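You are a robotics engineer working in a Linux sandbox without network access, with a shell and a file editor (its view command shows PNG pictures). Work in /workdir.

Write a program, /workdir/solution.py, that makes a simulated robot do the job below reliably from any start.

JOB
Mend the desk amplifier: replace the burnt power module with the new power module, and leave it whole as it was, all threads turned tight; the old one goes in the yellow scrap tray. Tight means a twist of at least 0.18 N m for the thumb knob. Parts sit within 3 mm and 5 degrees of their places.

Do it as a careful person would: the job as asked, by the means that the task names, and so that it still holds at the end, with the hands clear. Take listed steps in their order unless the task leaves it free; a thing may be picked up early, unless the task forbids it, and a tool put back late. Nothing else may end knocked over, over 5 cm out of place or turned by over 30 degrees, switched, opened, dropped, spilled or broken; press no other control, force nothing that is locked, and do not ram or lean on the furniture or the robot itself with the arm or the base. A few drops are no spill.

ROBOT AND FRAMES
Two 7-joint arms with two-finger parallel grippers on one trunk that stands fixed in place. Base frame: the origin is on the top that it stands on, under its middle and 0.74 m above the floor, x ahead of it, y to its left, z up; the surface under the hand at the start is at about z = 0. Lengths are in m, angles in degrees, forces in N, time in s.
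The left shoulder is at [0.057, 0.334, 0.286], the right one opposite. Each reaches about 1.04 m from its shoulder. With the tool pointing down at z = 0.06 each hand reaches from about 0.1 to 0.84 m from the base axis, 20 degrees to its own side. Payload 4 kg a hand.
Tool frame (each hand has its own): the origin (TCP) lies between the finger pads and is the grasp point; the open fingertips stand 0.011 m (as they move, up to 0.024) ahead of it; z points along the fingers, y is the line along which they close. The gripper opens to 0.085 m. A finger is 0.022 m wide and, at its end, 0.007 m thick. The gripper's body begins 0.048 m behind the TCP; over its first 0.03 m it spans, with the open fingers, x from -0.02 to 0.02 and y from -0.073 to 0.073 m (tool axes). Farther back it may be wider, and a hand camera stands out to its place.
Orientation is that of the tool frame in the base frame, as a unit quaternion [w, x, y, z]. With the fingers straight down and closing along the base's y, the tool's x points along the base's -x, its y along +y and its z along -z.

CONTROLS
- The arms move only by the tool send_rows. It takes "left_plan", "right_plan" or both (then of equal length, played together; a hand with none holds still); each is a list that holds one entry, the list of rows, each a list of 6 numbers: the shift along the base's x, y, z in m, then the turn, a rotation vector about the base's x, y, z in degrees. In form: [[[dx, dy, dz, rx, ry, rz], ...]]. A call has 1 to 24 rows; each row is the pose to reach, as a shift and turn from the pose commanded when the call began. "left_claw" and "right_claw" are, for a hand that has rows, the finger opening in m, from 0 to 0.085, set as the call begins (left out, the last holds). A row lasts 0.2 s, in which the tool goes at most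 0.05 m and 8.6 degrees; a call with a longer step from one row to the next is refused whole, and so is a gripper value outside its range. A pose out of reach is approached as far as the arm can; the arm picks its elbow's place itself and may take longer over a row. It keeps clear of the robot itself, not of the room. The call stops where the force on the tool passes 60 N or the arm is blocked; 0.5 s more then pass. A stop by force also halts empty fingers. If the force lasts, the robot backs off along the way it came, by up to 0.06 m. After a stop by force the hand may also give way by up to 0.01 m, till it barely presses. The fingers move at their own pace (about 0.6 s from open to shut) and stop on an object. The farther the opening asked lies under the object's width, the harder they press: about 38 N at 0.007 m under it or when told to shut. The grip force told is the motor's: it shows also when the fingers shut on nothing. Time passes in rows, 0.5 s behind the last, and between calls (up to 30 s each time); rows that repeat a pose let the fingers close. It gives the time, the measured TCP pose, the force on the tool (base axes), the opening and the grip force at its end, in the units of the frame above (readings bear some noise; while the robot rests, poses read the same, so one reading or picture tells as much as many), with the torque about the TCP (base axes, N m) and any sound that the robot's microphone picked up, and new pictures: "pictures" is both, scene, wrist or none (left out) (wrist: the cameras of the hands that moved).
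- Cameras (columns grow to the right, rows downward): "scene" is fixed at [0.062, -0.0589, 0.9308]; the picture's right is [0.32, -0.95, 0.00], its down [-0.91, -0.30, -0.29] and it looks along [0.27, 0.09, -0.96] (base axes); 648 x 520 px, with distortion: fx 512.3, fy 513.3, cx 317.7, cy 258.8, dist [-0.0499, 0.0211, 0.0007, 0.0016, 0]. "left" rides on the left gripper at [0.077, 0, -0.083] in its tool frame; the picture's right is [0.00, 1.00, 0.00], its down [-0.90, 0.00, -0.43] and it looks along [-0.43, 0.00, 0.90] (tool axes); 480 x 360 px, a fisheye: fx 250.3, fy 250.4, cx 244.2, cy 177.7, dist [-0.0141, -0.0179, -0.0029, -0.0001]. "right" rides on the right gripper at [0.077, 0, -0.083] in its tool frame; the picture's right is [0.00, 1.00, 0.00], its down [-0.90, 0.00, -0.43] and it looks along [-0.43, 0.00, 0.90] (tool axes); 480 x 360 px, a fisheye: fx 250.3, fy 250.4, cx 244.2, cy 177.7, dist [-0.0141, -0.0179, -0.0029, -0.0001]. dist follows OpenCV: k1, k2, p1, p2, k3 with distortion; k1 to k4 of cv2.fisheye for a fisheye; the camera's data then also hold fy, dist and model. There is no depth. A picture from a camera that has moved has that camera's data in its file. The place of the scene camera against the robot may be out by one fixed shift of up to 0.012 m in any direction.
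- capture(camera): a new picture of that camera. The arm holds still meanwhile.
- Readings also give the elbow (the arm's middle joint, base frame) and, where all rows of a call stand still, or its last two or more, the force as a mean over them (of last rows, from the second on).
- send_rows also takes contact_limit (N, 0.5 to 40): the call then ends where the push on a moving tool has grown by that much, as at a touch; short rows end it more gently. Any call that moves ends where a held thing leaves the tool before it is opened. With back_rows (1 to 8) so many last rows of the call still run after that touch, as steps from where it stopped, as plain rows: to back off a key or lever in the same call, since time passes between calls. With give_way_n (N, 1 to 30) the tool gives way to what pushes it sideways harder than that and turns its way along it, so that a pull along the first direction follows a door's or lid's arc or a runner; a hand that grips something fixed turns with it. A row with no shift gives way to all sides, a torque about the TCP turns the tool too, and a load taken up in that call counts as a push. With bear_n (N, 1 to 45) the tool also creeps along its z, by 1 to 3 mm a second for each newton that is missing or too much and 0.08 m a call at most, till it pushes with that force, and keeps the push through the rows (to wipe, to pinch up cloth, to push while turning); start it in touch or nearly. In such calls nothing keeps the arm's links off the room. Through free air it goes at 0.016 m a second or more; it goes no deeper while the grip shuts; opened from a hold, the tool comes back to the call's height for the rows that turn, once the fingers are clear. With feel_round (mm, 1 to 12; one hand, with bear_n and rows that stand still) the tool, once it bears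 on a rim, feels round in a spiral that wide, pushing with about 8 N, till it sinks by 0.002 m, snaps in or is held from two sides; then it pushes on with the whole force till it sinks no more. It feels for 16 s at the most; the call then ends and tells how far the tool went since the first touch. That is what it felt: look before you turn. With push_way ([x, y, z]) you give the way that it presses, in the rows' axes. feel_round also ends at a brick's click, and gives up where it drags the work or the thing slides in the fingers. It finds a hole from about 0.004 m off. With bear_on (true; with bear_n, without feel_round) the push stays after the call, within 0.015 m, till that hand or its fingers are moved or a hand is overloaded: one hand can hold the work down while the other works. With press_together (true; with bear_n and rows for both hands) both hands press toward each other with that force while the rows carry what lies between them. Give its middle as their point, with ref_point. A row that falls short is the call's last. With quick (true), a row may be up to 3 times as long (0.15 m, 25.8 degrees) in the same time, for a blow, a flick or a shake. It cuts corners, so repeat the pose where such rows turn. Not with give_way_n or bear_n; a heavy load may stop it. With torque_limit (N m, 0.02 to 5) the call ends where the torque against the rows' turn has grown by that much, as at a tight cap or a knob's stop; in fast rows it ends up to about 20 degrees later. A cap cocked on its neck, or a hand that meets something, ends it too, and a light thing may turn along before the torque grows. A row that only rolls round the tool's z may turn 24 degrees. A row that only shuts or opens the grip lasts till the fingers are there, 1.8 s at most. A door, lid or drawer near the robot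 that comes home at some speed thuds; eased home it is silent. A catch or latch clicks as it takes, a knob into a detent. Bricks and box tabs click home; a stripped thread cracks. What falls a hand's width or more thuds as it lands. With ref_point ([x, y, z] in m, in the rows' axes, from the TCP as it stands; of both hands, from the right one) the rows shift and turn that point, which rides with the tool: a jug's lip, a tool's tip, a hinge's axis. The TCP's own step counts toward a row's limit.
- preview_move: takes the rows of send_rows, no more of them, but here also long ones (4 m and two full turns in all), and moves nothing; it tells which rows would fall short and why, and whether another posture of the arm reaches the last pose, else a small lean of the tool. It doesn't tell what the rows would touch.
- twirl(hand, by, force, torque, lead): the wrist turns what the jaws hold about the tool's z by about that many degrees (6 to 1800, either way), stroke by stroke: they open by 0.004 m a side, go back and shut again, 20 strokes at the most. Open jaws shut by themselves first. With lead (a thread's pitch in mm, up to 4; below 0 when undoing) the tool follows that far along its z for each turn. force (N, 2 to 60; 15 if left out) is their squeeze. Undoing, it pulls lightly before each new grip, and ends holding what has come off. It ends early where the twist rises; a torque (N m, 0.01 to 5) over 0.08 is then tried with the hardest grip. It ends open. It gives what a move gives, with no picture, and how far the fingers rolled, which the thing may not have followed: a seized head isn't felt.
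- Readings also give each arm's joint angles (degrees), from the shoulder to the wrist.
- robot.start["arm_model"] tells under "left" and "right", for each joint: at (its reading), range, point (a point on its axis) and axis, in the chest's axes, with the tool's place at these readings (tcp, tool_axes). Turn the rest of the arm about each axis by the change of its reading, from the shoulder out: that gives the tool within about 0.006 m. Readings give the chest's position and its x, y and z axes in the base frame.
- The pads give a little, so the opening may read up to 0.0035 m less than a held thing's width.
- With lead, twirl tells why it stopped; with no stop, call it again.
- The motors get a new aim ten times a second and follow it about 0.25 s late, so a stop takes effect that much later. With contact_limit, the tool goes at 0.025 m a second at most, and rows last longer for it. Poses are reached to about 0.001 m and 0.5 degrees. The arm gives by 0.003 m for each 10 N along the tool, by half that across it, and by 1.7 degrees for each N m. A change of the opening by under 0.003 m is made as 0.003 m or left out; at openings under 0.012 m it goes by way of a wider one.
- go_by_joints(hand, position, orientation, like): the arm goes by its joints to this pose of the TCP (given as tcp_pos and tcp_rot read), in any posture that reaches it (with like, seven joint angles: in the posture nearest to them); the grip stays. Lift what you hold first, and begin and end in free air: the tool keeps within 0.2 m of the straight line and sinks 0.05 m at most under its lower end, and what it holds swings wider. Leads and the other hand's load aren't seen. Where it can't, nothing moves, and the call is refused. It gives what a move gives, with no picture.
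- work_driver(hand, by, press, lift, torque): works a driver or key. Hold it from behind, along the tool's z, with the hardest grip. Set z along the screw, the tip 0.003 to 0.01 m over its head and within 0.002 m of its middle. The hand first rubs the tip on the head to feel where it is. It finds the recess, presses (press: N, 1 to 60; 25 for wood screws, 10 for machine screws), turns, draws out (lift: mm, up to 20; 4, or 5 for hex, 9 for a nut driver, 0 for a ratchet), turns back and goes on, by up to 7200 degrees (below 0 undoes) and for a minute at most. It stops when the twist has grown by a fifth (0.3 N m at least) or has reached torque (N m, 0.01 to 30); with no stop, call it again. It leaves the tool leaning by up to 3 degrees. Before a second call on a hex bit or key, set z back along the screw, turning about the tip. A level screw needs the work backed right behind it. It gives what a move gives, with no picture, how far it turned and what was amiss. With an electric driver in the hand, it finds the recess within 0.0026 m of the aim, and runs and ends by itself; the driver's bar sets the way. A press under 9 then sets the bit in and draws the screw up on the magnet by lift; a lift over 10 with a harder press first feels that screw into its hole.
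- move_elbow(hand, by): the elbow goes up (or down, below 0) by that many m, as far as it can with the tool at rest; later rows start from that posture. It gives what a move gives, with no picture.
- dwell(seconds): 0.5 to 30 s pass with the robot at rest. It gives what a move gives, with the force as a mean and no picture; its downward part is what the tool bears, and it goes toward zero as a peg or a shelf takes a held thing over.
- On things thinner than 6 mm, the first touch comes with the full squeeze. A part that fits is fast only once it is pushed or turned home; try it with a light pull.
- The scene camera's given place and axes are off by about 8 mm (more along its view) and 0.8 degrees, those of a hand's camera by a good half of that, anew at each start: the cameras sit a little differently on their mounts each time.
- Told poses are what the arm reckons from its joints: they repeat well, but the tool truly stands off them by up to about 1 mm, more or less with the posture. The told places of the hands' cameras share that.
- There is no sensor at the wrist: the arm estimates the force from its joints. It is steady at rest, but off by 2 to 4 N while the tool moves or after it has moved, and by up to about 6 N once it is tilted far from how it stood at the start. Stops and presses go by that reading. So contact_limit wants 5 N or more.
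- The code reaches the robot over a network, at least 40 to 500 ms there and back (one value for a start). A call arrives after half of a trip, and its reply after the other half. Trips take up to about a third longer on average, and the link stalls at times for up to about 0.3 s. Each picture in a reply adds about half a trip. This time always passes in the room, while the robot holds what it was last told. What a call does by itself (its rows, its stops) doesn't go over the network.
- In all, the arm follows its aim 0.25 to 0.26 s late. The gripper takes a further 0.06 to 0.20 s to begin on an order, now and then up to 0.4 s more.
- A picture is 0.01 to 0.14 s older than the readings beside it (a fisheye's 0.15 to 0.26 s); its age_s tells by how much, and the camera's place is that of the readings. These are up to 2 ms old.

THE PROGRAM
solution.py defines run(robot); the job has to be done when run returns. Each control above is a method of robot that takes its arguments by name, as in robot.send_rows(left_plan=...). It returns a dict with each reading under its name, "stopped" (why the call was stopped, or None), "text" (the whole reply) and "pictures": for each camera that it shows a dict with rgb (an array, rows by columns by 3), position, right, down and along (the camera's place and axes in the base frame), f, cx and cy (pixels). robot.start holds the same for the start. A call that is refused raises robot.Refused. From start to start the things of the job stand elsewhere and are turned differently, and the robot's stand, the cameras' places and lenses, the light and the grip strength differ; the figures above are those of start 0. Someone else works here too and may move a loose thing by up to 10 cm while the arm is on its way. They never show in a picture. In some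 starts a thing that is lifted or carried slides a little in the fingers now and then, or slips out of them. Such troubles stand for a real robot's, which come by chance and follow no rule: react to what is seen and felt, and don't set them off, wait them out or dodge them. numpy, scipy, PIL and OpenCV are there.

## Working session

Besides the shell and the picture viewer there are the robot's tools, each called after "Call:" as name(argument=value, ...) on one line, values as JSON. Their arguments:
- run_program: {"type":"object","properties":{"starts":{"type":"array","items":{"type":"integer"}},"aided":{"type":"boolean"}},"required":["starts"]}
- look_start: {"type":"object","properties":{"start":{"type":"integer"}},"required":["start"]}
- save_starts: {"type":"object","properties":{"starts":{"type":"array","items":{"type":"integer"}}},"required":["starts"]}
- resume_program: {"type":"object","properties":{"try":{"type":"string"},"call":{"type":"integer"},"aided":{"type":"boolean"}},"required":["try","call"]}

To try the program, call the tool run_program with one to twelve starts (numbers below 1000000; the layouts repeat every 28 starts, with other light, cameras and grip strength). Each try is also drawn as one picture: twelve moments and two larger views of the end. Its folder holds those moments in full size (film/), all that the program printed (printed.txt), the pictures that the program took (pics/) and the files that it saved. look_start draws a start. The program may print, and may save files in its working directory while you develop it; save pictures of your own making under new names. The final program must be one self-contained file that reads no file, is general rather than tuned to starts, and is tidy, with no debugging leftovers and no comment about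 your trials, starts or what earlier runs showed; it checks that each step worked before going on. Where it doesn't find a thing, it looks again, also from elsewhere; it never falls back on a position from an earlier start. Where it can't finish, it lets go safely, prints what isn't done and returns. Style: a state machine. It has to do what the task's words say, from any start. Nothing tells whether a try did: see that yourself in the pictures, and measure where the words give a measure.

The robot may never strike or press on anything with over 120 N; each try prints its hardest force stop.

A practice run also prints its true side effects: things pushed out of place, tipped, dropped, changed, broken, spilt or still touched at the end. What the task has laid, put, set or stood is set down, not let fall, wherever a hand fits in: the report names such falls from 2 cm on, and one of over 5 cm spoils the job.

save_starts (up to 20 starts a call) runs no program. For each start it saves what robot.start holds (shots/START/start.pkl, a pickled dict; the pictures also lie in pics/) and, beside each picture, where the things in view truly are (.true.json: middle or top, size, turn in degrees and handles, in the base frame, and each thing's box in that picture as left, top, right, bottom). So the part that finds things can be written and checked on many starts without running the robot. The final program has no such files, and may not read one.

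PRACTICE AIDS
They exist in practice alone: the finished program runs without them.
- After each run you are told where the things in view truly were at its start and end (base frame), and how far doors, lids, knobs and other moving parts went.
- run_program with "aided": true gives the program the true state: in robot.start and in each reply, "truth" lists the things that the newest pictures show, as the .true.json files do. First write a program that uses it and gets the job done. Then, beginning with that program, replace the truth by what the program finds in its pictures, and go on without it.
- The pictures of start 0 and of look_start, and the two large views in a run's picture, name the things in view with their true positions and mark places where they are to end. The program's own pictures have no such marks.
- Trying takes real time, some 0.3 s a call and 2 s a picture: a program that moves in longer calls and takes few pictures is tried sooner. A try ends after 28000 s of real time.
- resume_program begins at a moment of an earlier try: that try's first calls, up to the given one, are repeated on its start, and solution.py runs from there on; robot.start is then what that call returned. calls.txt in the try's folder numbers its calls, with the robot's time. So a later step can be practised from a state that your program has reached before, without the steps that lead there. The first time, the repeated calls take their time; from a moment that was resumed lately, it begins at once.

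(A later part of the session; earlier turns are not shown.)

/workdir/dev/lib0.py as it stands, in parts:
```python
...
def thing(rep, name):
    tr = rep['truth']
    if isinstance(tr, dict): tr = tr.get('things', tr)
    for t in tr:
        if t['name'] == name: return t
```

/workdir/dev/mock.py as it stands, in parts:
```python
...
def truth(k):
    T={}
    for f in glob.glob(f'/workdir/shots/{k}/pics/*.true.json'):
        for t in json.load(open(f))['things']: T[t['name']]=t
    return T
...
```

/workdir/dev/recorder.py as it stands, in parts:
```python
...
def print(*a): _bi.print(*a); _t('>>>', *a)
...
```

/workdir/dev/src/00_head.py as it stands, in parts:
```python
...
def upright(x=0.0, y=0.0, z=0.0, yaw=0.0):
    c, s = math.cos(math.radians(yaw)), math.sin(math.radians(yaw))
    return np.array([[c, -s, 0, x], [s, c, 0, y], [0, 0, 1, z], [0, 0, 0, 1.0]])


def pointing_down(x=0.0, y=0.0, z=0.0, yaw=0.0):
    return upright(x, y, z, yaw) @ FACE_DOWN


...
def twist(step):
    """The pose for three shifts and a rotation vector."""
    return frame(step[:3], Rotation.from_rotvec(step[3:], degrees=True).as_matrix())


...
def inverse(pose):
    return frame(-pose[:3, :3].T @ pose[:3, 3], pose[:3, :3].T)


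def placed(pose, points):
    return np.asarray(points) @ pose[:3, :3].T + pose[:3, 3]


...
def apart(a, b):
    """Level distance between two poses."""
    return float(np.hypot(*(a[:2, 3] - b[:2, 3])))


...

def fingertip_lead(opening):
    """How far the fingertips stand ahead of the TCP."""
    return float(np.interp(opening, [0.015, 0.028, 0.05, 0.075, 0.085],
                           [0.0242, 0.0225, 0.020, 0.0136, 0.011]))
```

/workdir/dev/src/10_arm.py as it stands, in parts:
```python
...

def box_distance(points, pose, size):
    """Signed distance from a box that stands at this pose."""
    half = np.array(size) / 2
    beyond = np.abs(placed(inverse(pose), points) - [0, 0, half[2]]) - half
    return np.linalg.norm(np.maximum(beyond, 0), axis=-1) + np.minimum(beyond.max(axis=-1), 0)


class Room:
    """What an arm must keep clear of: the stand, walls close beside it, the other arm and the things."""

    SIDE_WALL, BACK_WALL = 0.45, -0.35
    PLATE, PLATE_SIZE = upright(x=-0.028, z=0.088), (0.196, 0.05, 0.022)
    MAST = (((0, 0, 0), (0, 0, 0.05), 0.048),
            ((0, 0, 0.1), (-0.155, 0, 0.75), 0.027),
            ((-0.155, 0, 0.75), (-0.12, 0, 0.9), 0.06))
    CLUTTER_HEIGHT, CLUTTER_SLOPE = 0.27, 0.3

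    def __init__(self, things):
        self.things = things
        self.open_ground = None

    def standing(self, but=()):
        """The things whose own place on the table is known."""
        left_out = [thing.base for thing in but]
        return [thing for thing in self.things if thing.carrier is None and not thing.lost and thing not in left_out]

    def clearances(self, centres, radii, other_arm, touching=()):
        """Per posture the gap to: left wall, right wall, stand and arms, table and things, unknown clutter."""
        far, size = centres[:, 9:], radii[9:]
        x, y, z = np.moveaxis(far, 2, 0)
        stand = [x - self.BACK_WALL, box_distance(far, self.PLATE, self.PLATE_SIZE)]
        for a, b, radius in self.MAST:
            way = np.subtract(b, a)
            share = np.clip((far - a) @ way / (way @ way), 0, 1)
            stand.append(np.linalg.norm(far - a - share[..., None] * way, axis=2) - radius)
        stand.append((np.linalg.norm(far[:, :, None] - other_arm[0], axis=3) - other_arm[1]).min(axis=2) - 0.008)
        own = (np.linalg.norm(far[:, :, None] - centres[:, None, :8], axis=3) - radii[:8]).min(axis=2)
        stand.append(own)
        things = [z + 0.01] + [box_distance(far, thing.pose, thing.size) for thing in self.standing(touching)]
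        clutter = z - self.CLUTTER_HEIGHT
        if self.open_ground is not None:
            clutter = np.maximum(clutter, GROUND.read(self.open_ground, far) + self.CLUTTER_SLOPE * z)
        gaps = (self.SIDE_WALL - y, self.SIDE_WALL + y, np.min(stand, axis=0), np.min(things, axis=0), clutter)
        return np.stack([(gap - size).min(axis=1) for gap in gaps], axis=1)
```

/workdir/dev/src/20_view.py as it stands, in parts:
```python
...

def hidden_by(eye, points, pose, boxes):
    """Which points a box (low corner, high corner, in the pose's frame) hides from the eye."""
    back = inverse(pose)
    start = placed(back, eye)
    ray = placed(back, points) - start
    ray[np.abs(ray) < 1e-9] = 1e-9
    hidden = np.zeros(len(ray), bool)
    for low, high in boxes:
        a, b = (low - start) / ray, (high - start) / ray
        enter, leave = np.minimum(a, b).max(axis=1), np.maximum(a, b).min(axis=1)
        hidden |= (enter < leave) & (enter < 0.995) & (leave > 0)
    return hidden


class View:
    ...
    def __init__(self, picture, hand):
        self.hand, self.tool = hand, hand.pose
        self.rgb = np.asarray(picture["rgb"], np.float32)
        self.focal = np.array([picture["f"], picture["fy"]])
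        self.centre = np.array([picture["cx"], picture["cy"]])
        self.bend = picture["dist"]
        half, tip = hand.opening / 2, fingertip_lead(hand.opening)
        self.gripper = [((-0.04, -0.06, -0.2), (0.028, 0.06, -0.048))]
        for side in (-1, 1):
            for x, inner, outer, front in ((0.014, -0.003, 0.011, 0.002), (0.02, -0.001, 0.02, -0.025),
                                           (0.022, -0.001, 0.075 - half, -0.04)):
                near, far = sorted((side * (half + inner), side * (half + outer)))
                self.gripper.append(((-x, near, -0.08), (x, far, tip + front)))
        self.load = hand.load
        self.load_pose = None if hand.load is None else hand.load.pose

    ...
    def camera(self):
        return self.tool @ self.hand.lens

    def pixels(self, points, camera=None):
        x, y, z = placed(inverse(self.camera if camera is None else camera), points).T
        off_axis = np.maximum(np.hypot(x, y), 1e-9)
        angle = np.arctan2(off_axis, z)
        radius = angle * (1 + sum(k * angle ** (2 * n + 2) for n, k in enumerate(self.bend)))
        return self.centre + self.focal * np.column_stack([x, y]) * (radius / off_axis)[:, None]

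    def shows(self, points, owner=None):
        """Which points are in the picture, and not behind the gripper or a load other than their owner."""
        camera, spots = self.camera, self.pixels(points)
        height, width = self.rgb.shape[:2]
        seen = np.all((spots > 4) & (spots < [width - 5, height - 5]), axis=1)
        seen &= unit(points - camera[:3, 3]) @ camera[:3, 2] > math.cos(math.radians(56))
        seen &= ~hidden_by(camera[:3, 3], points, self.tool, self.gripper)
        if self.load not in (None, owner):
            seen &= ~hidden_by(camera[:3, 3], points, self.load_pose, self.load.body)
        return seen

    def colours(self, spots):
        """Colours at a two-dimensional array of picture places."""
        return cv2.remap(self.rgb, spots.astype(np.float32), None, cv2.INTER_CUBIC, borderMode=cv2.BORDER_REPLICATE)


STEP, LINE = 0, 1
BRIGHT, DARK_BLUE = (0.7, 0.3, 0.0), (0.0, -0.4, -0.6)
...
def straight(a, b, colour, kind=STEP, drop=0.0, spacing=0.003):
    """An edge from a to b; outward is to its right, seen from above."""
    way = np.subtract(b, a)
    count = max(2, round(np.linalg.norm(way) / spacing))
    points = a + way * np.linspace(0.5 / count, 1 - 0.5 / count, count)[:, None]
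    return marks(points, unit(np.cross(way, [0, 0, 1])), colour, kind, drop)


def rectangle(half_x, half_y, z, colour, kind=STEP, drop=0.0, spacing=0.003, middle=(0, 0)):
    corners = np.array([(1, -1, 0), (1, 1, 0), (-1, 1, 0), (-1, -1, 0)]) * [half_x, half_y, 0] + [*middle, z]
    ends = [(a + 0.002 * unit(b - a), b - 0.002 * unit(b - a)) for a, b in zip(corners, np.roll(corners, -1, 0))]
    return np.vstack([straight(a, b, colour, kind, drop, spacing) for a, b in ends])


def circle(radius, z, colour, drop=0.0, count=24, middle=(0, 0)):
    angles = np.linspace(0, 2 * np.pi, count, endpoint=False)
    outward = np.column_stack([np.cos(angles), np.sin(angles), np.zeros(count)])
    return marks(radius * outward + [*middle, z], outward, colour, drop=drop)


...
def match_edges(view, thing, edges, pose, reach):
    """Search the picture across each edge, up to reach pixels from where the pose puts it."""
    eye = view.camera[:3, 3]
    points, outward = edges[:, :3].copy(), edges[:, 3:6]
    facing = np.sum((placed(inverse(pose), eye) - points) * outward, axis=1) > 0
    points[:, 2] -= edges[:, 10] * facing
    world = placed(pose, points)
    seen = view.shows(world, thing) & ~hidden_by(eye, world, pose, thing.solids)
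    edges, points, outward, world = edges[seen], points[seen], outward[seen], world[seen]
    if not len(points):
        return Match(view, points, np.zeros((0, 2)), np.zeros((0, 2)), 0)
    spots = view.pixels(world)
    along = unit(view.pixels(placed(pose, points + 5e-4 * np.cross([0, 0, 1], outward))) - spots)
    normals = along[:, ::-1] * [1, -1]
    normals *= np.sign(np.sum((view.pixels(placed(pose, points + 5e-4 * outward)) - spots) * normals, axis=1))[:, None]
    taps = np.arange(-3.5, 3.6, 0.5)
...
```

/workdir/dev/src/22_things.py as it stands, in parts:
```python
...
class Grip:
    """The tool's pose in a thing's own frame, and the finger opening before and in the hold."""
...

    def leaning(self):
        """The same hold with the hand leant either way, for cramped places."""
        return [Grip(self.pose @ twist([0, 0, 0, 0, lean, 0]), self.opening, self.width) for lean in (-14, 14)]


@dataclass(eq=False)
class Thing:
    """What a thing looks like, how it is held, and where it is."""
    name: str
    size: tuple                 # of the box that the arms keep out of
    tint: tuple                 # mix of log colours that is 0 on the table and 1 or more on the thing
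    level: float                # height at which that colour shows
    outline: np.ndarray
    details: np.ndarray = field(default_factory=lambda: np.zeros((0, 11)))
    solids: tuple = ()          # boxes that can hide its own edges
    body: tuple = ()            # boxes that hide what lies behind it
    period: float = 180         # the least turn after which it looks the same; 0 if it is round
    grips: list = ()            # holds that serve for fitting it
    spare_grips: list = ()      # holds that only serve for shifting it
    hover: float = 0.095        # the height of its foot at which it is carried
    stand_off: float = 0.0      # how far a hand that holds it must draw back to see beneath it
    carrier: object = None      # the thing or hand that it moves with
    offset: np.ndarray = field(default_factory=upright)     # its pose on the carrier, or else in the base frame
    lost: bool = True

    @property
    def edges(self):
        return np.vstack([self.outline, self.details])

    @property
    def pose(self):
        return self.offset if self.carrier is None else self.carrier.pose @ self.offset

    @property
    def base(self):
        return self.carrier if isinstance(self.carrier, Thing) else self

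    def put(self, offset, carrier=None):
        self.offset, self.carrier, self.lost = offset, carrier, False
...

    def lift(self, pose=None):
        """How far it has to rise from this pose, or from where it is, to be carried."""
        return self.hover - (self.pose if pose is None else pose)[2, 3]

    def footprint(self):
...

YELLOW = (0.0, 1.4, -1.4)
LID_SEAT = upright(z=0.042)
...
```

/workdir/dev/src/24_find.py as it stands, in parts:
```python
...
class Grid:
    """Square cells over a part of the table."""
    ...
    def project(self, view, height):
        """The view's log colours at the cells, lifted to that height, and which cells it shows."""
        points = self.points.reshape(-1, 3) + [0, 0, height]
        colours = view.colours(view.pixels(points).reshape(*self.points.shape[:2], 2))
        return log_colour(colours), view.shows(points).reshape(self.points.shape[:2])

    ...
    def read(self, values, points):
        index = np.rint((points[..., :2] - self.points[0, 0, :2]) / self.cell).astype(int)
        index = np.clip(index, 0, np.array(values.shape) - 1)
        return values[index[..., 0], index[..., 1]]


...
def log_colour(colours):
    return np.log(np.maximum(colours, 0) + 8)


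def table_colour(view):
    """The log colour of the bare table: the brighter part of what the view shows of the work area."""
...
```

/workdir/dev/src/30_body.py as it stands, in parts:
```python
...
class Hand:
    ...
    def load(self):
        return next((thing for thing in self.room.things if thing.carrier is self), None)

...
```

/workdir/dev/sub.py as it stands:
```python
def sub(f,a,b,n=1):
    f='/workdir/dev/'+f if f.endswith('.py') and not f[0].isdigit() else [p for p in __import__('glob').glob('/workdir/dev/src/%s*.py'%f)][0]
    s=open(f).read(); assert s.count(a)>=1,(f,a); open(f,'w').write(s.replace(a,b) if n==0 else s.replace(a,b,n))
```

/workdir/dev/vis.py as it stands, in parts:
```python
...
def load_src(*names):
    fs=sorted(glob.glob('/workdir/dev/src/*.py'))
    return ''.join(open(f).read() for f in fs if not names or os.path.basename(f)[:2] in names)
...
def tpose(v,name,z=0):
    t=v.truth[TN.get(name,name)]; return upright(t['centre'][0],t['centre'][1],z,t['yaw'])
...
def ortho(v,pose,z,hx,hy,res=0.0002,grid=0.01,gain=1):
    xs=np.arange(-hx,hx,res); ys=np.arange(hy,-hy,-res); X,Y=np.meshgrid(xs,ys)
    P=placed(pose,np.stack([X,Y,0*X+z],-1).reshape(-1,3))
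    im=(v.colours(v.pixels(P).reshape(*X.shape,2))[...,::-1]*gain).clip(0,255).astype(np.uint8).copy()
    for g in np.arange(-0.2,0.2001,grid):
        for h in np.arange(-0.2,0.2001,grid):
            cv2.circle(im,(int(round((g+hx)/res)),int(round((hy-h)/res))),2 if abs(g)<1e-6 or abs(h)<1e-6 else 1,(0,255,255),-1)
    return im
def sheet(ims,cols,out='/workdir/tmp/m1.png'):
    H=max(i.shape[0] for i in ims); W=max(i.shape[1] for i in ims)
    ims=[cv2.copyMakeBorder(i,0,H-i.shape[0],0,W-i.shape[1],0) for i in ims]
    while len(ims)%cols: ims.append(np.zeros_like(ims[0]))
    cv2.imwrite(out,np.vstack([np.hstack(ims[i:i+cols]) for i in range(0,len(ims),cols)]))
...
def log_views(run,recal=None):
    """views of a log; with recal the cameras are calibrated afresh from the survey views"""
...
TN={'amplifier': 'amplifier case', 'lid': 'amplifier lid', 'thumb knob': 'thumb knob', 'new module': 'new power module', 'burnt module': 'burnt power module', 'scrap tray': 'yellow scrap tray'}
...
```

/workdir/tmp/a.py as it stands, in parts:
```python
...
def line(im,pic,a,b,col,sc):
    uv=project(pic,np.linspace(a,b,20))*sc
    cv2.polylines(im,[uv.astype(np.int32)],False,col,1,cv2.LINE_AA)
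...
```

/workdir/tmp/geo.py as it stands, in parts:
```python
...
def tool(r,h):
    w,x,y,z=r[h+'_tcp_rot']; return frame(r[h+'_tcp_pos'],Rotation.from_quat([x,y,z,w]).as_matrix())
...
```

View /workdir/tmp/m1.png

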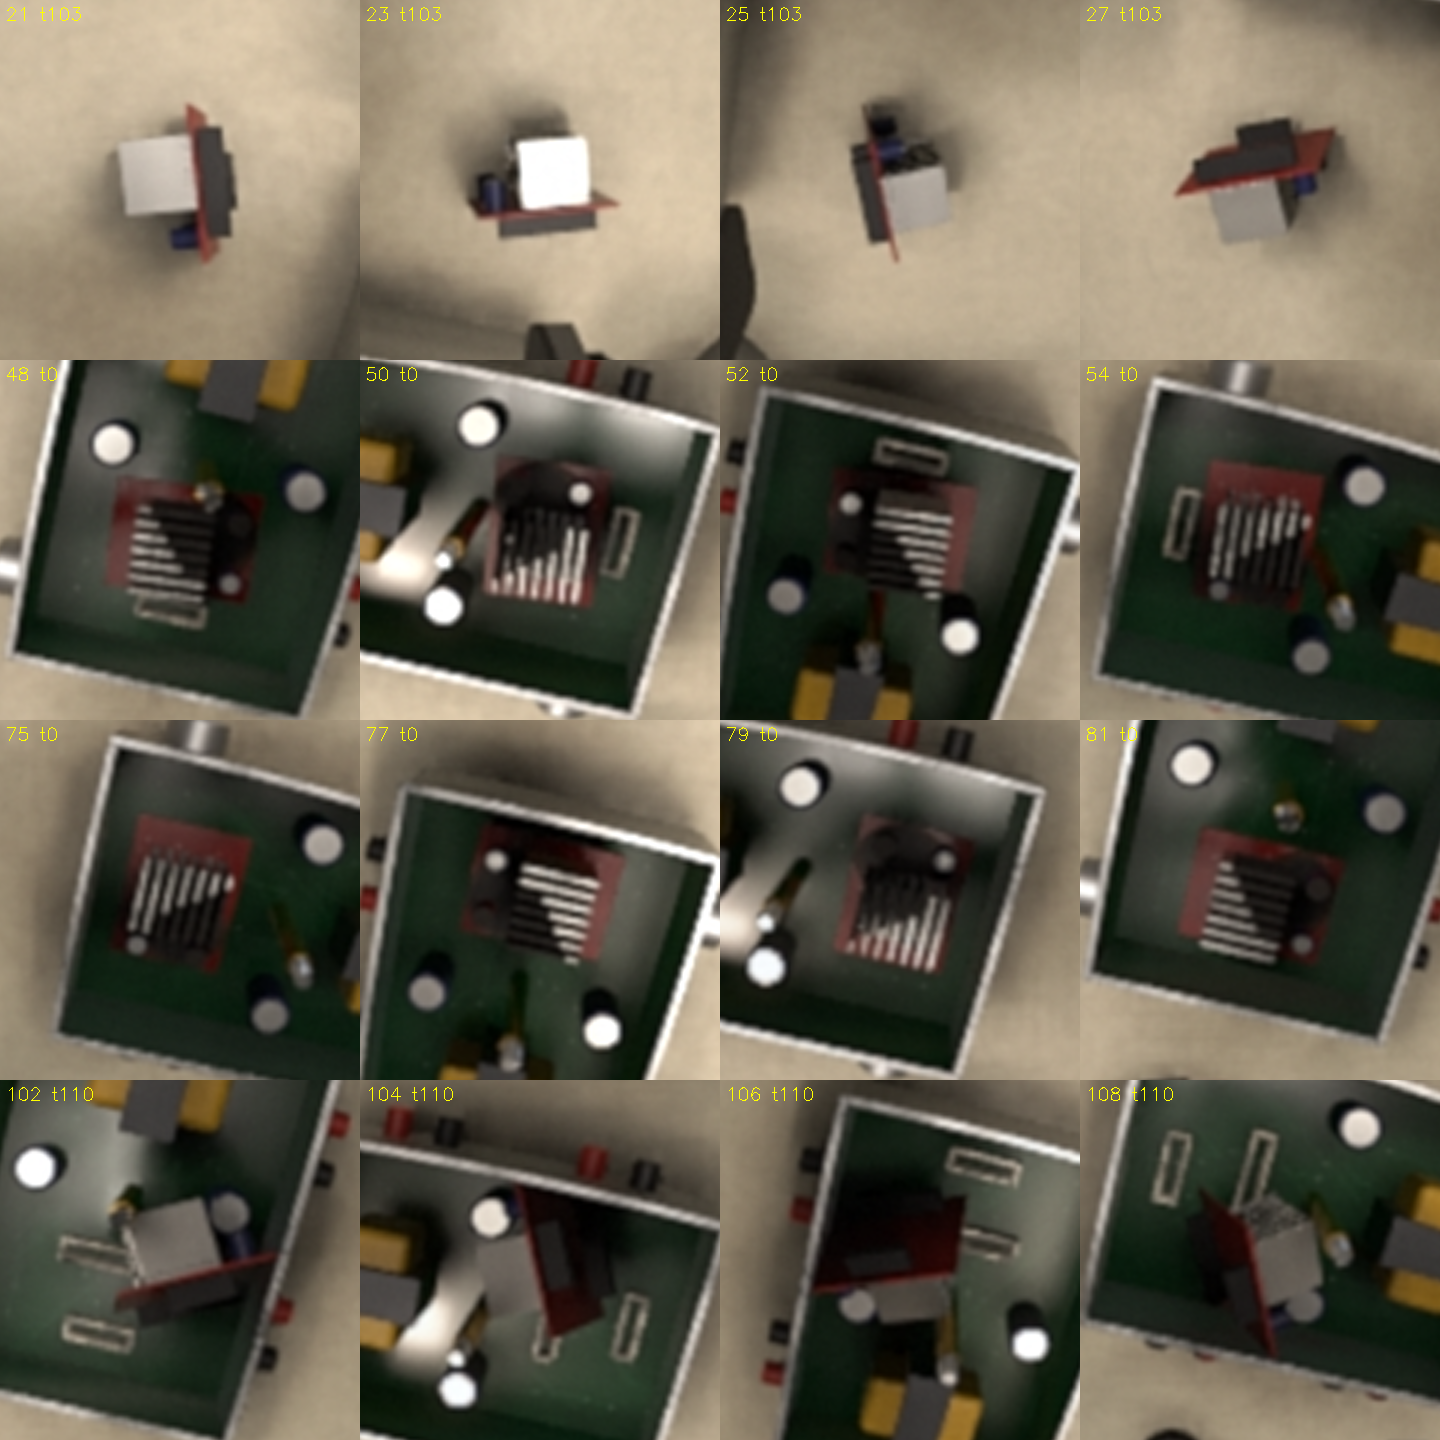

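```bash
cd /workdir && cat > tmp/v2.py <<'E'
exec(open('/workdir/dev/vis.py').read())
V=log_views('025_start33')
v=[v for v in V if v.call==108][0]; c=v.things['amplifier'].pose
ims=[ortho(v,c,0.008,0.08,0.06,res=0.00025,gain=1.6)]
v=[v for v in V if v.call==102][0]; ims.append(ortho(v,c,0.008,0.08,0.06,res=0.00025,gain=1.6))
V=log_views('022_start29')
W=[v for v in V if v.tag=='NEW_IN' and v.hand.load is None][:2]
for v in W[:1]: ims.append(ortho(v,v.things['new module'].pose,0.02,0.04,0.03,res=0.000125))
V=log_views('024_start29'); v=[v for v in V if v.call==39][0]
ims.append(ortho(v,tpose(v,'thumb knob'),0.014,0.04,0.03,res=0.000125,gain=2))
sheet(ims,2)
E
python3 tmp/v2.py
```

```text
(no output)
```

View /workdir/tmp/m1.png

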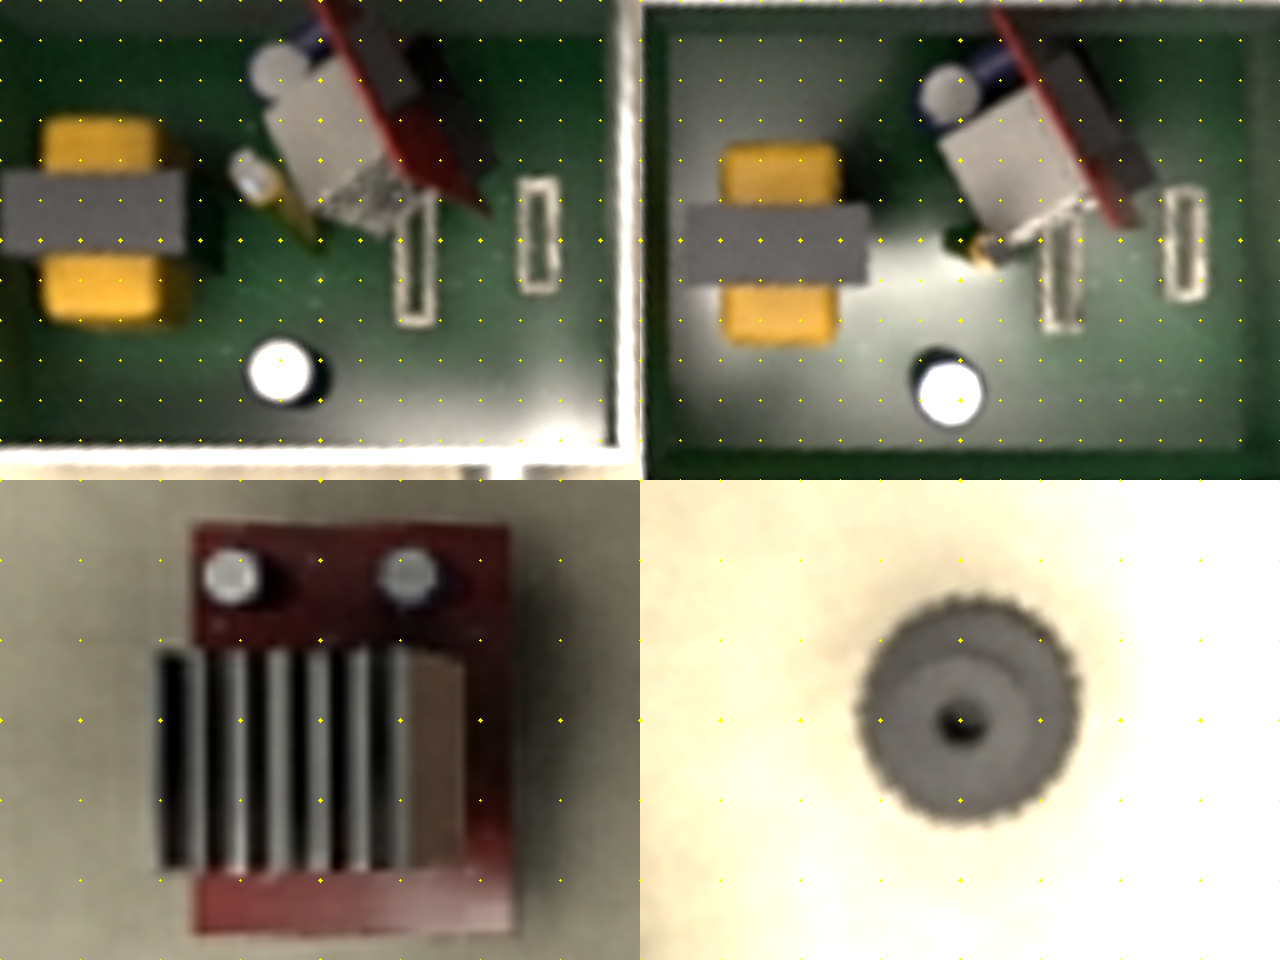

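```bash
cd /workdir && cat > tmp/v3.py <<'E'
exec(open('/workdir/dev/vis.py').read())
runs=['022_start%d'%k for k in (9,11,21,28,29,30,31,32,33,34,35)]
from collections import defaultdict
D=defaultdict(list)
def samp(v,pose,pts,name,owner=None):
    P=placed(pose,np.array(pts)); ok=v.shows(P,owner)
    if ok.any(): D[name].append((log_colour(v.colours(v.pixels(P)[None])[0])-tc)[ok])
def ring(r,z,n=12): return [(r*np.cos(a),r*np.sin(a),z) for a in np.arange(n)*6.283/n]
for r in runs:
    tcs=[]
    for v in log_views(r):
        if not v.hand.calibrated or v.hand.load is not None or v.tool[2,3]<0.11: continue
        tc=table_colour(v); tcs.append(tc); T=v.things; k=T['thumb knob']; m=T['new module']; lid=T['lid']; case=T['amplifier']; old=T['burnt module']
        if np.linalg.norm(k.pose[:2,3]-v.tool[:2,3])<0.05:
            samp(v,k.pose,ring(0.009,0.014),'knob')
            samp(v,k.pose,ring(0.023,0.0),'knobshadow' if k.carrier is None else 'ridge')
        if m.carrier is None and apart(m.pose,v.tool)<0.05:
            eye=placed(inverse(m.pose),v.camera[:3,3]); s=np.sign(eye[0])
            if abs(eye[0])>0.04: samp(v,m.pose,[(s*0.015,y,z) for y in (-0.012,-0.004,0.004) for z in (0.02,0.028)],'sinkside')
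            samp(v,m.pose,ring(0.045,0.0),'modshadow')
            samp(v,m.pose,[(0,0.023,0.0106),(s*0.018,0,0.0106),(s*0.018,-0.022,0.0106)],'board')
        if old.carrier is case and lid.carrier is None and apart(old.pose,v.tool)<0.06:
            samp(v,case.pose,[(x,y,0.007) for x in (-0.02,0.01,0.04,0.06) for y in (-0.04,-0.033,0.04,0.033)],'floor')
            eye=placed(inverse(old.pose),v.camera[:3,3]); s=np.sign(eye[0])
            samp(v,old.pose,[(s*0.018,0,0.0106),(s*0.018,-0.022,0.0106),(s*0.018,-0.012,0.0106)],'oldboard')
        if apart(lid.pose,v.tool)<0.05: samp(v,lid.pose,[(x,y,0.0095) for x in (-0.07,-0.05,0.05,0.07) for y in (-0.048,-0.03,-0.01,0.01,0.03,0.048)],'lid')
    print(r,np.median(tcs,0)-np.median(tcs,0).mean(),np.median(tcs,0).mean())
im=np.full((900,1400,3),255,np.uint8)
cols=dict(knob=(0,0,0),knobshadow=(0,165,255),ridge=(255,0,0),lid=(255,128,0),sinkside=(255,0,255),modshadow=(0,200,200),board=(0,0,255),oldboard=(0,0,128),floor=(0,160,0))
for n,d in D.items():
    d=np.vstack(d); b=d.mean(1); br=d[:,2]-d[:,0]; g=d[:,1]-(d[:,0]+d[:,2])/2
    print('%-11s %4d'%(n,len(d)),'bright',np.percentile(b,[2,10,50,90,98]).round(2),'B-R',np.percentile(br,[2,10,50,90,98]).round(2),'G',np.percentile(g,[2,10,50,90,98]).round(2))
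    for x,y,z in zip(b,br,g):
        cv2.circle(im,(int(560+x*220),int(550-y*300)),2,cols[n],-1); cv2.circle(im,(int(1050+z*500),int(550-y*300)),2,cols[n],-1)
cv2.line(im,(0,550),(1400,550),(0,0,0)); cv2.line(im,(560,0),(560,900),(0,0,0)); cv2.line(im,(1050,0),(1050,900),(0,0,0))
cv2.imwrite('tmp/m1.png',im)
E
python3 tmp/v3.py
```

```text
022_start9 [ 0.1087  0.037  -0.1457] 5.176028
022_start11 [ 0.1402  0.0453 -0.1855] 5.2768784
022_start21 [ 0.1259  0.0193 -0.1452] 5.1362877
022_start28 [ 0.0767  0.0303 -0.107 ] 5.246073
022_start29 [ 0.1017  0.0305 -0.1322] 5.206705
022_start30 [ 0.1443  0.0261 -0.1705] 4.851748
022_start31 [ 0.0736  0.0412 -0.1148] 5.043534
022_start32 [ 0.1271  0.0299 -0.1571] 5.2650127
022_start33 [ 0.1095  0.0248 -0.1343] 5.1360745
022_start34 [ 0.1105  0.029  -0.1395] 5.055308
022_start35 [ 0.0869  0.03   -0.117 ] 5.2371035
knob         744 bright [-2.03 -1.93 -1.5  -1.15 -1.02] B-R [0.12 0.14 0.17 0.22 0.25] G [-0.09 -0.07 -0.04 -0.02  0.01]
ridge        492 bright [-1.89 -1.62 -1.15 -0.88 -0.67] B-R [0.2  0.31 0.46 0.53 0.59] G [-0.06 -0.04 -0.    0.02  0.03]
lid         1797 bright [-1.39 -1.14 -0.78 -0.44 -0.3 ] B-R [0.22 0.29 0.39 0.5  0.54] G [-0.05 -0.03 -0.01  0.01  0.02]
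knobshadow   252 bright [-0.79 -0.67 -0.44 -0.19 -0.09] B-R [-0.07 -0.05 -0.02  0.03  0.07] G [-0.03 -0.01  0.    0.02  0.03]
floor        366 bright [-2.23 -1.99 -1.41 -0.21  0.22] B-R [0.04 0.13 0.22 0.4  0.52] G [-0.05 -0.02  0.2   0.42  0.52]
oldboard      69 bright [-2.7  -2.16 -1.54 -0.87  0.03] B-R [-1.62 -1.28 -0.52  0.22  0.32] G [-0.79 -0.66 -0.35  0.17  0.35]
modshadow    912 bright [-2.27 -1.96 -0.52 -0.03  0.08] B-R [-0.06 -0.03  0.06  0.21  0.37] G [-0.04 -0.02  0.01  0.27  0.5 ]
board        228 bright [-2.55 -2.14 -1.43 -0.5  -0.08] B-R [-1.04 -0.89 -0.55 -0.05  0.  ] G [-0.64 -0.51 -0.34 -0.1   0.01]
sinkside     282 bright [-2.38 -2.08 -1.19 -0.44 -0.1 ] B-R [-1.04 -0.87 -0.29 -0.03  0.08] G [-0.44 -0.29 -0.13 -0.02  0.02]
```

```bash
cd /workdir && cp -r dev/src tmp/src_025 && python3 - <<'E'
exec(open('/workdir/dev/sub.py').read())
sub('00','''def fingertip_lead(opening):''','''class Solid:
    """An upright box or cylinder. Its extent along each axis is a range, or one number for both sides of zero."""

    def __init__(self, x, y, z, colour=None, rounded=False):
        self.low, self.high = np.transpose([(-span, span) if np.isscalar(span) else span for span in (x, y, z)])
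        self.middle, self.half = (self.high + self.low) / 2, (self.high - self.low) / 2
        self.colour, self.rounded = colour, rounded
        angles = np.linspace(0, math.tau, 16, endpoint=False)
        plan = np.column_stack([np.cos(angles), np.sin(angles)]) if rounded else [(1, 1), (1, -1), (-1, 1), (-1, -1)]
        self.corners = self.middle + self.half * [(*corner, side) for corner in plan for side in (-1, 1)]

    def distance(self, points, pose=np.eye(4)):
        """Signed distance of the points from the solid, which has that pose."""
        off = np.abs(placed(inverse(pose), points) - self.middle)
        if self.rounded:
            off[..., 0], off[..., 1] = np.hypot(off[..., 0], off[..., 1]), 0
        beyond = off - self.half
        return np.linalg.norm(np.maximum(beyond, 0), axis=-1) + np.minimum(beyond.max(axis=-1), 0)


def fingertip_lead(opening):''')
s=open('dev/src/10_arm.py').read()
a=s.index('def box_distance'); b=s.index('class Room')
open('dev/src/10_arm.py','w').write(s[:a]+s[b:])
sub('10','''    PLATE, PLATE_SIZE = upright(x=-0.028, z=0.088), (0.196, 0.05, 0.022)
''','''    PLATE = Solid((-0.126, 0.07), 0.025, (0.088, 0.11))
''')
sub('10','''    def clearances(self, centres, radii, other_arm, touching=()):
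        """Per posture the gap to: left wall, right wall, stand and arms, table and things, unknown clutter."""
''','''    def clearances(self, centres, radii, other_arm, touching=(), closely=False):
        """Per posture the gap to: left wall, right wall, stand and arms, table and things, unknown clutter.

        Each thing counts as one box unless it is to be touched; to go closely, all count in their true shapes.
        """
''')
sub('10','box_distance(far, self.PLATE, self.PLATE_SIZE)','self.PLATE.distance(far)')
sub('10','''        things = [z + 0.01] + [box_distance(far, thing.pose, thing.size) for thing in self.standing(touching)]
''','''        if closely:
            shapes = [part.distance(far, thing.pose) for thing in self.things if not thing.lost for part in thing.parts]
            things = np.add([z, *shapes], 0.005)
        else:
            things = [z + 0.01] + [thing.box.distance(far, thing.pose) for thing in self.standing(touching)]
''')
sub('20','''def hidden_by(eye, points, pose, boxes):
    """Which points a box (low corner, high corner, in the pose's frame) hides from the eye."""''','''def hidden_by(eye, points, pose, solids, margin=0.0):
    """Which points the solids, taken as boxes in the pose's frame, hide from the eye."""''')
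sub('20','''    for low, high in boxes:
        a, b = (low - start) / ray, (high - start) / ray''','''    for solid in solids:
        a, b = (solid.low - margin - start) / ray, (solid.high + margin - start) / ray''')
sub('20','[((-0.04, -0.06, -0.2), (0.028, 0.06, -0.048))]','[Solid((-0.04, 0.028), 0.06, (-0.2, -0.048))]')
sub('20','''                near, far = sorted((side * (half + inner), side * (half + outer)))
                self.gripper.append(((-x, near, -0.08), (x, far, tip + front)))''','''                y = sorted((side * (half + inner), side * (half + outer)))
                self.gripper.append(Solid(x, y, (-0.08, tip + front)))''')
sub('20','self.load_pose, self.load.body)','self.load_pose, self.load.parts, 0.002)')
sub('20','thing.solids','thing.screens')
s=open('dev/src/22_things.py').read()
a=s.index('YELLOW = ')
s=s[:a]+'''def pinches(point, yaws, width, leans=range(-180, 180, 15)):
    """Holds with the ends of the pads on either side of a point, the hand leaning every way about the closing line."""
    return [Grip(pointing_down(*point, yaw) @ twist([0, 0, 0, 0, lean, 0])
                 @ upright(x=aside, z=0.004 - fingertip_lead(width)), width + 0.014, width)
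            for yaw in yaws for lean in leans for aside in (0, -0.007, 0.007)]


def walls(x, y, height):
    """Four walls, each pair of them filling that range on either side of the middle."""
    return [wall for side in (-1, 1) for wall in (Solid(sorted(side * np.array(x)), y[1], (0, height)),
                                                  Solid(x[1], sorted(side * np.array(y)), (0, height)))]


YELLOW = (0.0, 1.4, -1.4)
LID_SEAT = upright(z=0.042)
KNOB_SEAT = upright(z=0.068)
THREAD_START = upright(z=0.0735)
MODULE_SEAT = upright(x=0.040, z=0.007)
WINDINGS = np.array([(x, y, 0.03) for x in (-0.056, -0.048, -0.04) for y in (-0.016, 0.016)])
TRAY_FLOOR = 0.004

# A colour is a weight and three ranges: how much brighter, bluer and greener than the table it is, in log units.
BLACK = 1.0, ((-9, -0.85), (0.02, 0.32), (-0.2, 0.1))
BLUE = 1.0, ((-9, -0.1), (0.24, 9), (-0.15, 0.1))
RED = 1.0, ((-9, 9), (-9, 0.1), (-9, -0.1))
DARK = 0.4, ((-9, -0.8), (-9, 9), (-0.2, 0.12))
GREY = 0.3, ((-9, 9), (0.05, 0.4), (-0.2, 0.12))


def make_case():
    capacitors = [circle(0.0065, 0.0325, (-1.0, 0.0, 0.0), count=14, middle=(-0.004, y)) for y in (-0.034, 0.034)]
    parts = [Solid(0.072, 0.052, (0, 0.008)), Solid(0.004, 0.004, (0, 0.08), rounded=True),
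             Solid((-0.066, -0.03), 0.024, (0, 0.04)), *walls((0.07, 0.072), (0.05, 0.064), 0.0493),
             *(Solid((-0.011, 0.003), (y - 0.007, y + 0.007), (0, 0.0325), rounded=True) for y in (-0.034, 0.034))]
    return Thing("amplifier", (0.15, 0.135, 0.082), parts, (-1.6, 1.2, -0.3), 0.045,
                 rectangle(0.0718, 0.0518, 0.0493, (1.0, 0.0, 0.0)), np.vstack(capacitors))


def make_lid():
    vents = [straight((side * 0.038, y, 0.0101), (side * 0.064, y, 0.0101), DARK_BLUE, LINE, spacing=0.006)
             for side in (-1, 1) for y in np.linspace(-0.036, 0.036, 10)]
    ridge = Solid(0.026, 0.045, (0.0095, 0.026), BLUE)
    parts = [Solid(0.069, 0.049, (0, 0.0065), BLUE), Solid(0.075, 0.055, (0.0065, 0.0095), BLUE), ridge]
    return Thing("lid", (0.15, 0.11, 0.026), parts, (-2.3, -0.3, 1.7), 0.013,
                 rectangle(0.075, 0.055, 0.0095, (1.0, 0.0, -0.85), drop=0.003), np.vstack(vents), screens=[ridge],
                 grips=[Grip(pointing_down(z=0.0325, yaw=yaw), 0.075, 0.052) for yaw in (90, -90)],
                 spare_grips=pinches((0, 0, 0.018), (90, -90), 0.052, range(-30, 31, 15)), rests=(0,),
                 hover=0.12, stand_off=0.055)


def make_knob():
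    parts = [Solid(0.009, 0.009, (0, 0.0048), BLACK, True), Solid(0.0139, 0.0139, (0.0048, 0.014), BLACK, True)]
    yaws = range(0, 360, 45)
    return Thing("thumb knob", (0.028, 0.028, 0.014), parts, (-0.2, -0.2, -0.2), 0.011,
                 circle(0.0139, 0.014, (-0.3, 0.8, 0.5), drop=0.0092, count=36), circle(0.003, 0.014, BRIGHT, count=14),
                 period=0, grips=[Grip(pointing_down(z=0.0245, yaw=yaw), 0.05, 0.0272) for yaw in yaws],
                 spare_grips=pinches((0, 0, 0.007), yaws, 0.0272), rests=(0, 15, 30, 45, 90, 180))


def make_module(name, board):
    fins = [straight((x, -0.017, 0.035), (x, 0.009, 0.035), BRIGHT, LINE, spacing=0.004)
            for x in np.linspace(-0.0142, 0.0142, 7)]
    capacitors = [circle(0.0032, 0.021, np.negative(BRIGHT), count=10, middle=(x, 0.019)) for x in (-0.011, 0.011)]
    heat_sink = Solid(0.015, (-0.017, 0.009), (0.0106, 0.035), GREY)
    parts = [Solid((-0.0175, -0.0125), 0.018, (0, 0.009), DARK), Solid((0.0125, 0.0175), 0.0105, (0, 0.009), DARK),
             Solid(0.021, 0.027, (0.009, 0.0106), RED),
             *(Solid((x - 0.004, x + 0.004), (0.015, 0.023), (0.0106, 0.021), DARK) for x in (-0.011, 0.011)), heat_sink]
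    by_heat_sink = pinches((0, -0.004, 0.0275), (0, 180), 0.0258) + pinches((0, -0.004, 0.0275), (90, -90), 0.030)
    by_board = pinches((0, 0, 0.01), (0, 180), 0.054) + pinches((0, 0, 0.01), (90, -90), 0.042)
    return Thing(name, (0.042, 0.054, 0.035), parts, (4.0, -5.0, 1.0), 0.011,
                 rectangle(0.021, 0.027, 0.01, board, drop=0.0007), np.vstack(fins + capacitors), screens=[heat_sink],
                 period=360, grips=[Grip(pointing_down(y=-0.004, z=0.046, yaw=yaw), 0.046, 0.0258) for yaw in (0, 180)],
                 spare_grips=by_heat_sink + by_board, rests=(0, 15, 30, 105, 180))


def make_tray():
    parts = [Solid(0.06, 0.05, (0, TRAY_FLOOR)), *walls((0.057, 0.06), (0.047, 0.05), 0.024)]
    return Thing("scrap tray", (0.12, 0.10, 0.04), parts, YELLOW, 0.02,
                 rectangle(0.0597, 0.0497, 0.024, (-0.3, -0.5, 1.0), drop=0.0045))


'''
open('dev/src/22_things.py','w').write(s)
sub('22','''
    def leaning(self):
        """The same hold with the hand leant either way, for cramped places."""
        return [Grip(self.pose @ twist([0, 0, 0, 0, lean, 0]), self.opening, self.width) for lean in (-14, 14)]
''','')
sub('22','''    tint: tuple  ''','''    parts: list                 # the solids that it is made of, from the foot up
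    tint: tuple  ''')
sub('22','''    solids: tuple = ()          # boxes that can hide its own edges
    body: tuple = ()            # boxes that hide what lies behind it
''','''    screens: list = ()          # the parts that can hide its own edges
''')
sub('22','''    hover: float''','''    rests: tuple = ()           # tilts at which it may be let go on the table, the best first
    hover: float''')
sub('22','''    @property
    def pose(self):''','''    @property
    def box(self):
        return Solid(self.size[0] / 2, self.size[1] / 2, (0, self.size[2]))

    @property
    def pose(self):''')
sub('22','''    def lift(self, pose=None):
        """How far it has to rise from this pose, or from where it is, to be carried."""
        return self.hover - (self.pose if pose is None else pose)[2, 3]
''','''    def bottom(self, pose):
        """The height of its lowest point in that pose."""
        return min(placed(pose, part.corners)[:, 2].min() for part in self.parts)

    def lift(self, pose=None):
        """How far it has to rise from this pose, or from where it is, to be carried."""
        return self.hover - self.bottom(self.pose if pose is None else pose)
''')
E
cat > dev/src/26_fallen.py <<'E'
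# ---------------------------------------------------------------- finding what has fallen

SHADES = np.array([(1 / 3, 1 / 3, 1 / 3), (-1, 0, 1), (-0.5, 1, -0.5)])
SHADE_BLUR = np.array([0.2, 0.06, 0.06])


def likeness(view, grid, height, colours):
    """For each colour, how well the cells have it at that height: from its weight down to minus that; 0 if unseen."""
    logs, seen = grid.project(view, height)
    shades = (logs - table_colour(view)) @ SHADES.T
    maps = []
    for weight, ranges in colours:
        low, high = np.transpose(ranges)
        within = (np.minimum(shades - low, high - shades) / SHADE_BLUR).min(axis=2)
        maps.append(np.float32(weight * np.clip(within, -1, 1) * seen))
    return maps


class Silhouettes:
    """Rates poses of a thing near a spot by how well its painted parts agree with the views."""

    def __init__(self, thing, views, spot):
        self.thing, self.spot = thing, spot
        self.grid = Grid(spot[:2], [0.8 * thing.size[0] + 0.02] * 2, 0.0005 + 0.01 * thing.size[0])
        self.eyes = np.array([view.camera[:3, 3] for view in views])
        self.maps = [likeness(view, self.grid, spot[2], [part.colour for part in thing.parts]) for view in views]

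    def painted(self, pose):
        """For each view, the number of the part that shows in each cell, counted from 1."""
        hulls = []
        for part in self.thing.parts:
            rays = placed(pose, part.corners) - self.eyes[:, None]
            points = self.eyes[:, None] + rays * (self.spot[2] - self.eyes[:, None, 2:]) / rays[..., 2:]
            hulls.append(np.int32(16 * (points - self.grid.points[0, 0])[..., 1::-1] / self.grid.cell))
        for number, height in enumerate(placed(inverse(pose), self.eyes)[:, 2]):
            canvas = np.zeros(self.grid.points.shape[:2], np.uint8)
            for index in range(len(hulls))[::1 if height > 0.01 else -1]:
                cv2.fillConvexPoly(canvas, cv2.convexHull(hulls[index][number]), index + 1, shift=4)
            yield canvas

    def rate(self, pose):
        return sum(np.choose(canvas, [0, *maps]).sum() for canvas, maps in zip(self.painted(pose), self.maps))
E
cat > tmp/f3.py <<'E'
exec(open('/workdir/dev/vis.py').read()); exec(load_src('26'))
import time
def fall_sets(run):
    out=[]
    for v in log_views(run):
        if v.tag.startswith('FALL') and v.tool[2,3]>0.19:
            if out and v.call-out[-1][-1].call<=4 and v.tag==out[-1][-1].tag: out[-1].append(v)
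            else: out.append([v])
    return out
if __name__=='__main__':
    ims=[]
    for run in ('023_start29','024_start29','025_start33'):
        for V in fall_sets(run):
            n=V[0].tag[5:]; t=V[-1].truth[TN[n]]; th=V[0].things[n]
            S=Silhouettes(th,V,np.array(t['centre'])); t0=time.time()
            for _ in range(100): S.rate(upright(*t['centre']))
            print(n,t['tilt'],(time.time()-t0)*10,'ms')
            for v,m in zip(V,S.maps):
                idx=(2,0,5) if 'module' in n else (0,0,0)
                im=np.dstack([m[i]/th.parts[i].colour[0] for i in idx[::-1]]); im=np.uint8((im+1)*127)
                ims.append(cv2.resize(im,(180,180),interpolation=cv2.INTER_NEAREST))
                ims.append(cv2.resize(np.uint8((np.exp(S.grid.project(v,S.spot[2])[0])-8).clip(0,255))[...,::-1],(180,180)))
    sheet(ims,8)
E
python3 tmp/f3.py
```

```text
thumb knob 0 0.3842306137084961 ms
thumb knob 90 0.3977084159851074 ms
thumb knob 180 0.36924123764038086 ms
new module 103 0.7583165168762207 ms
burnt module 0 0.7089614868164062 ms
burnt module 0 0.7569694519042969 ms
burnt module 110 0.7257390022277832 ms
```

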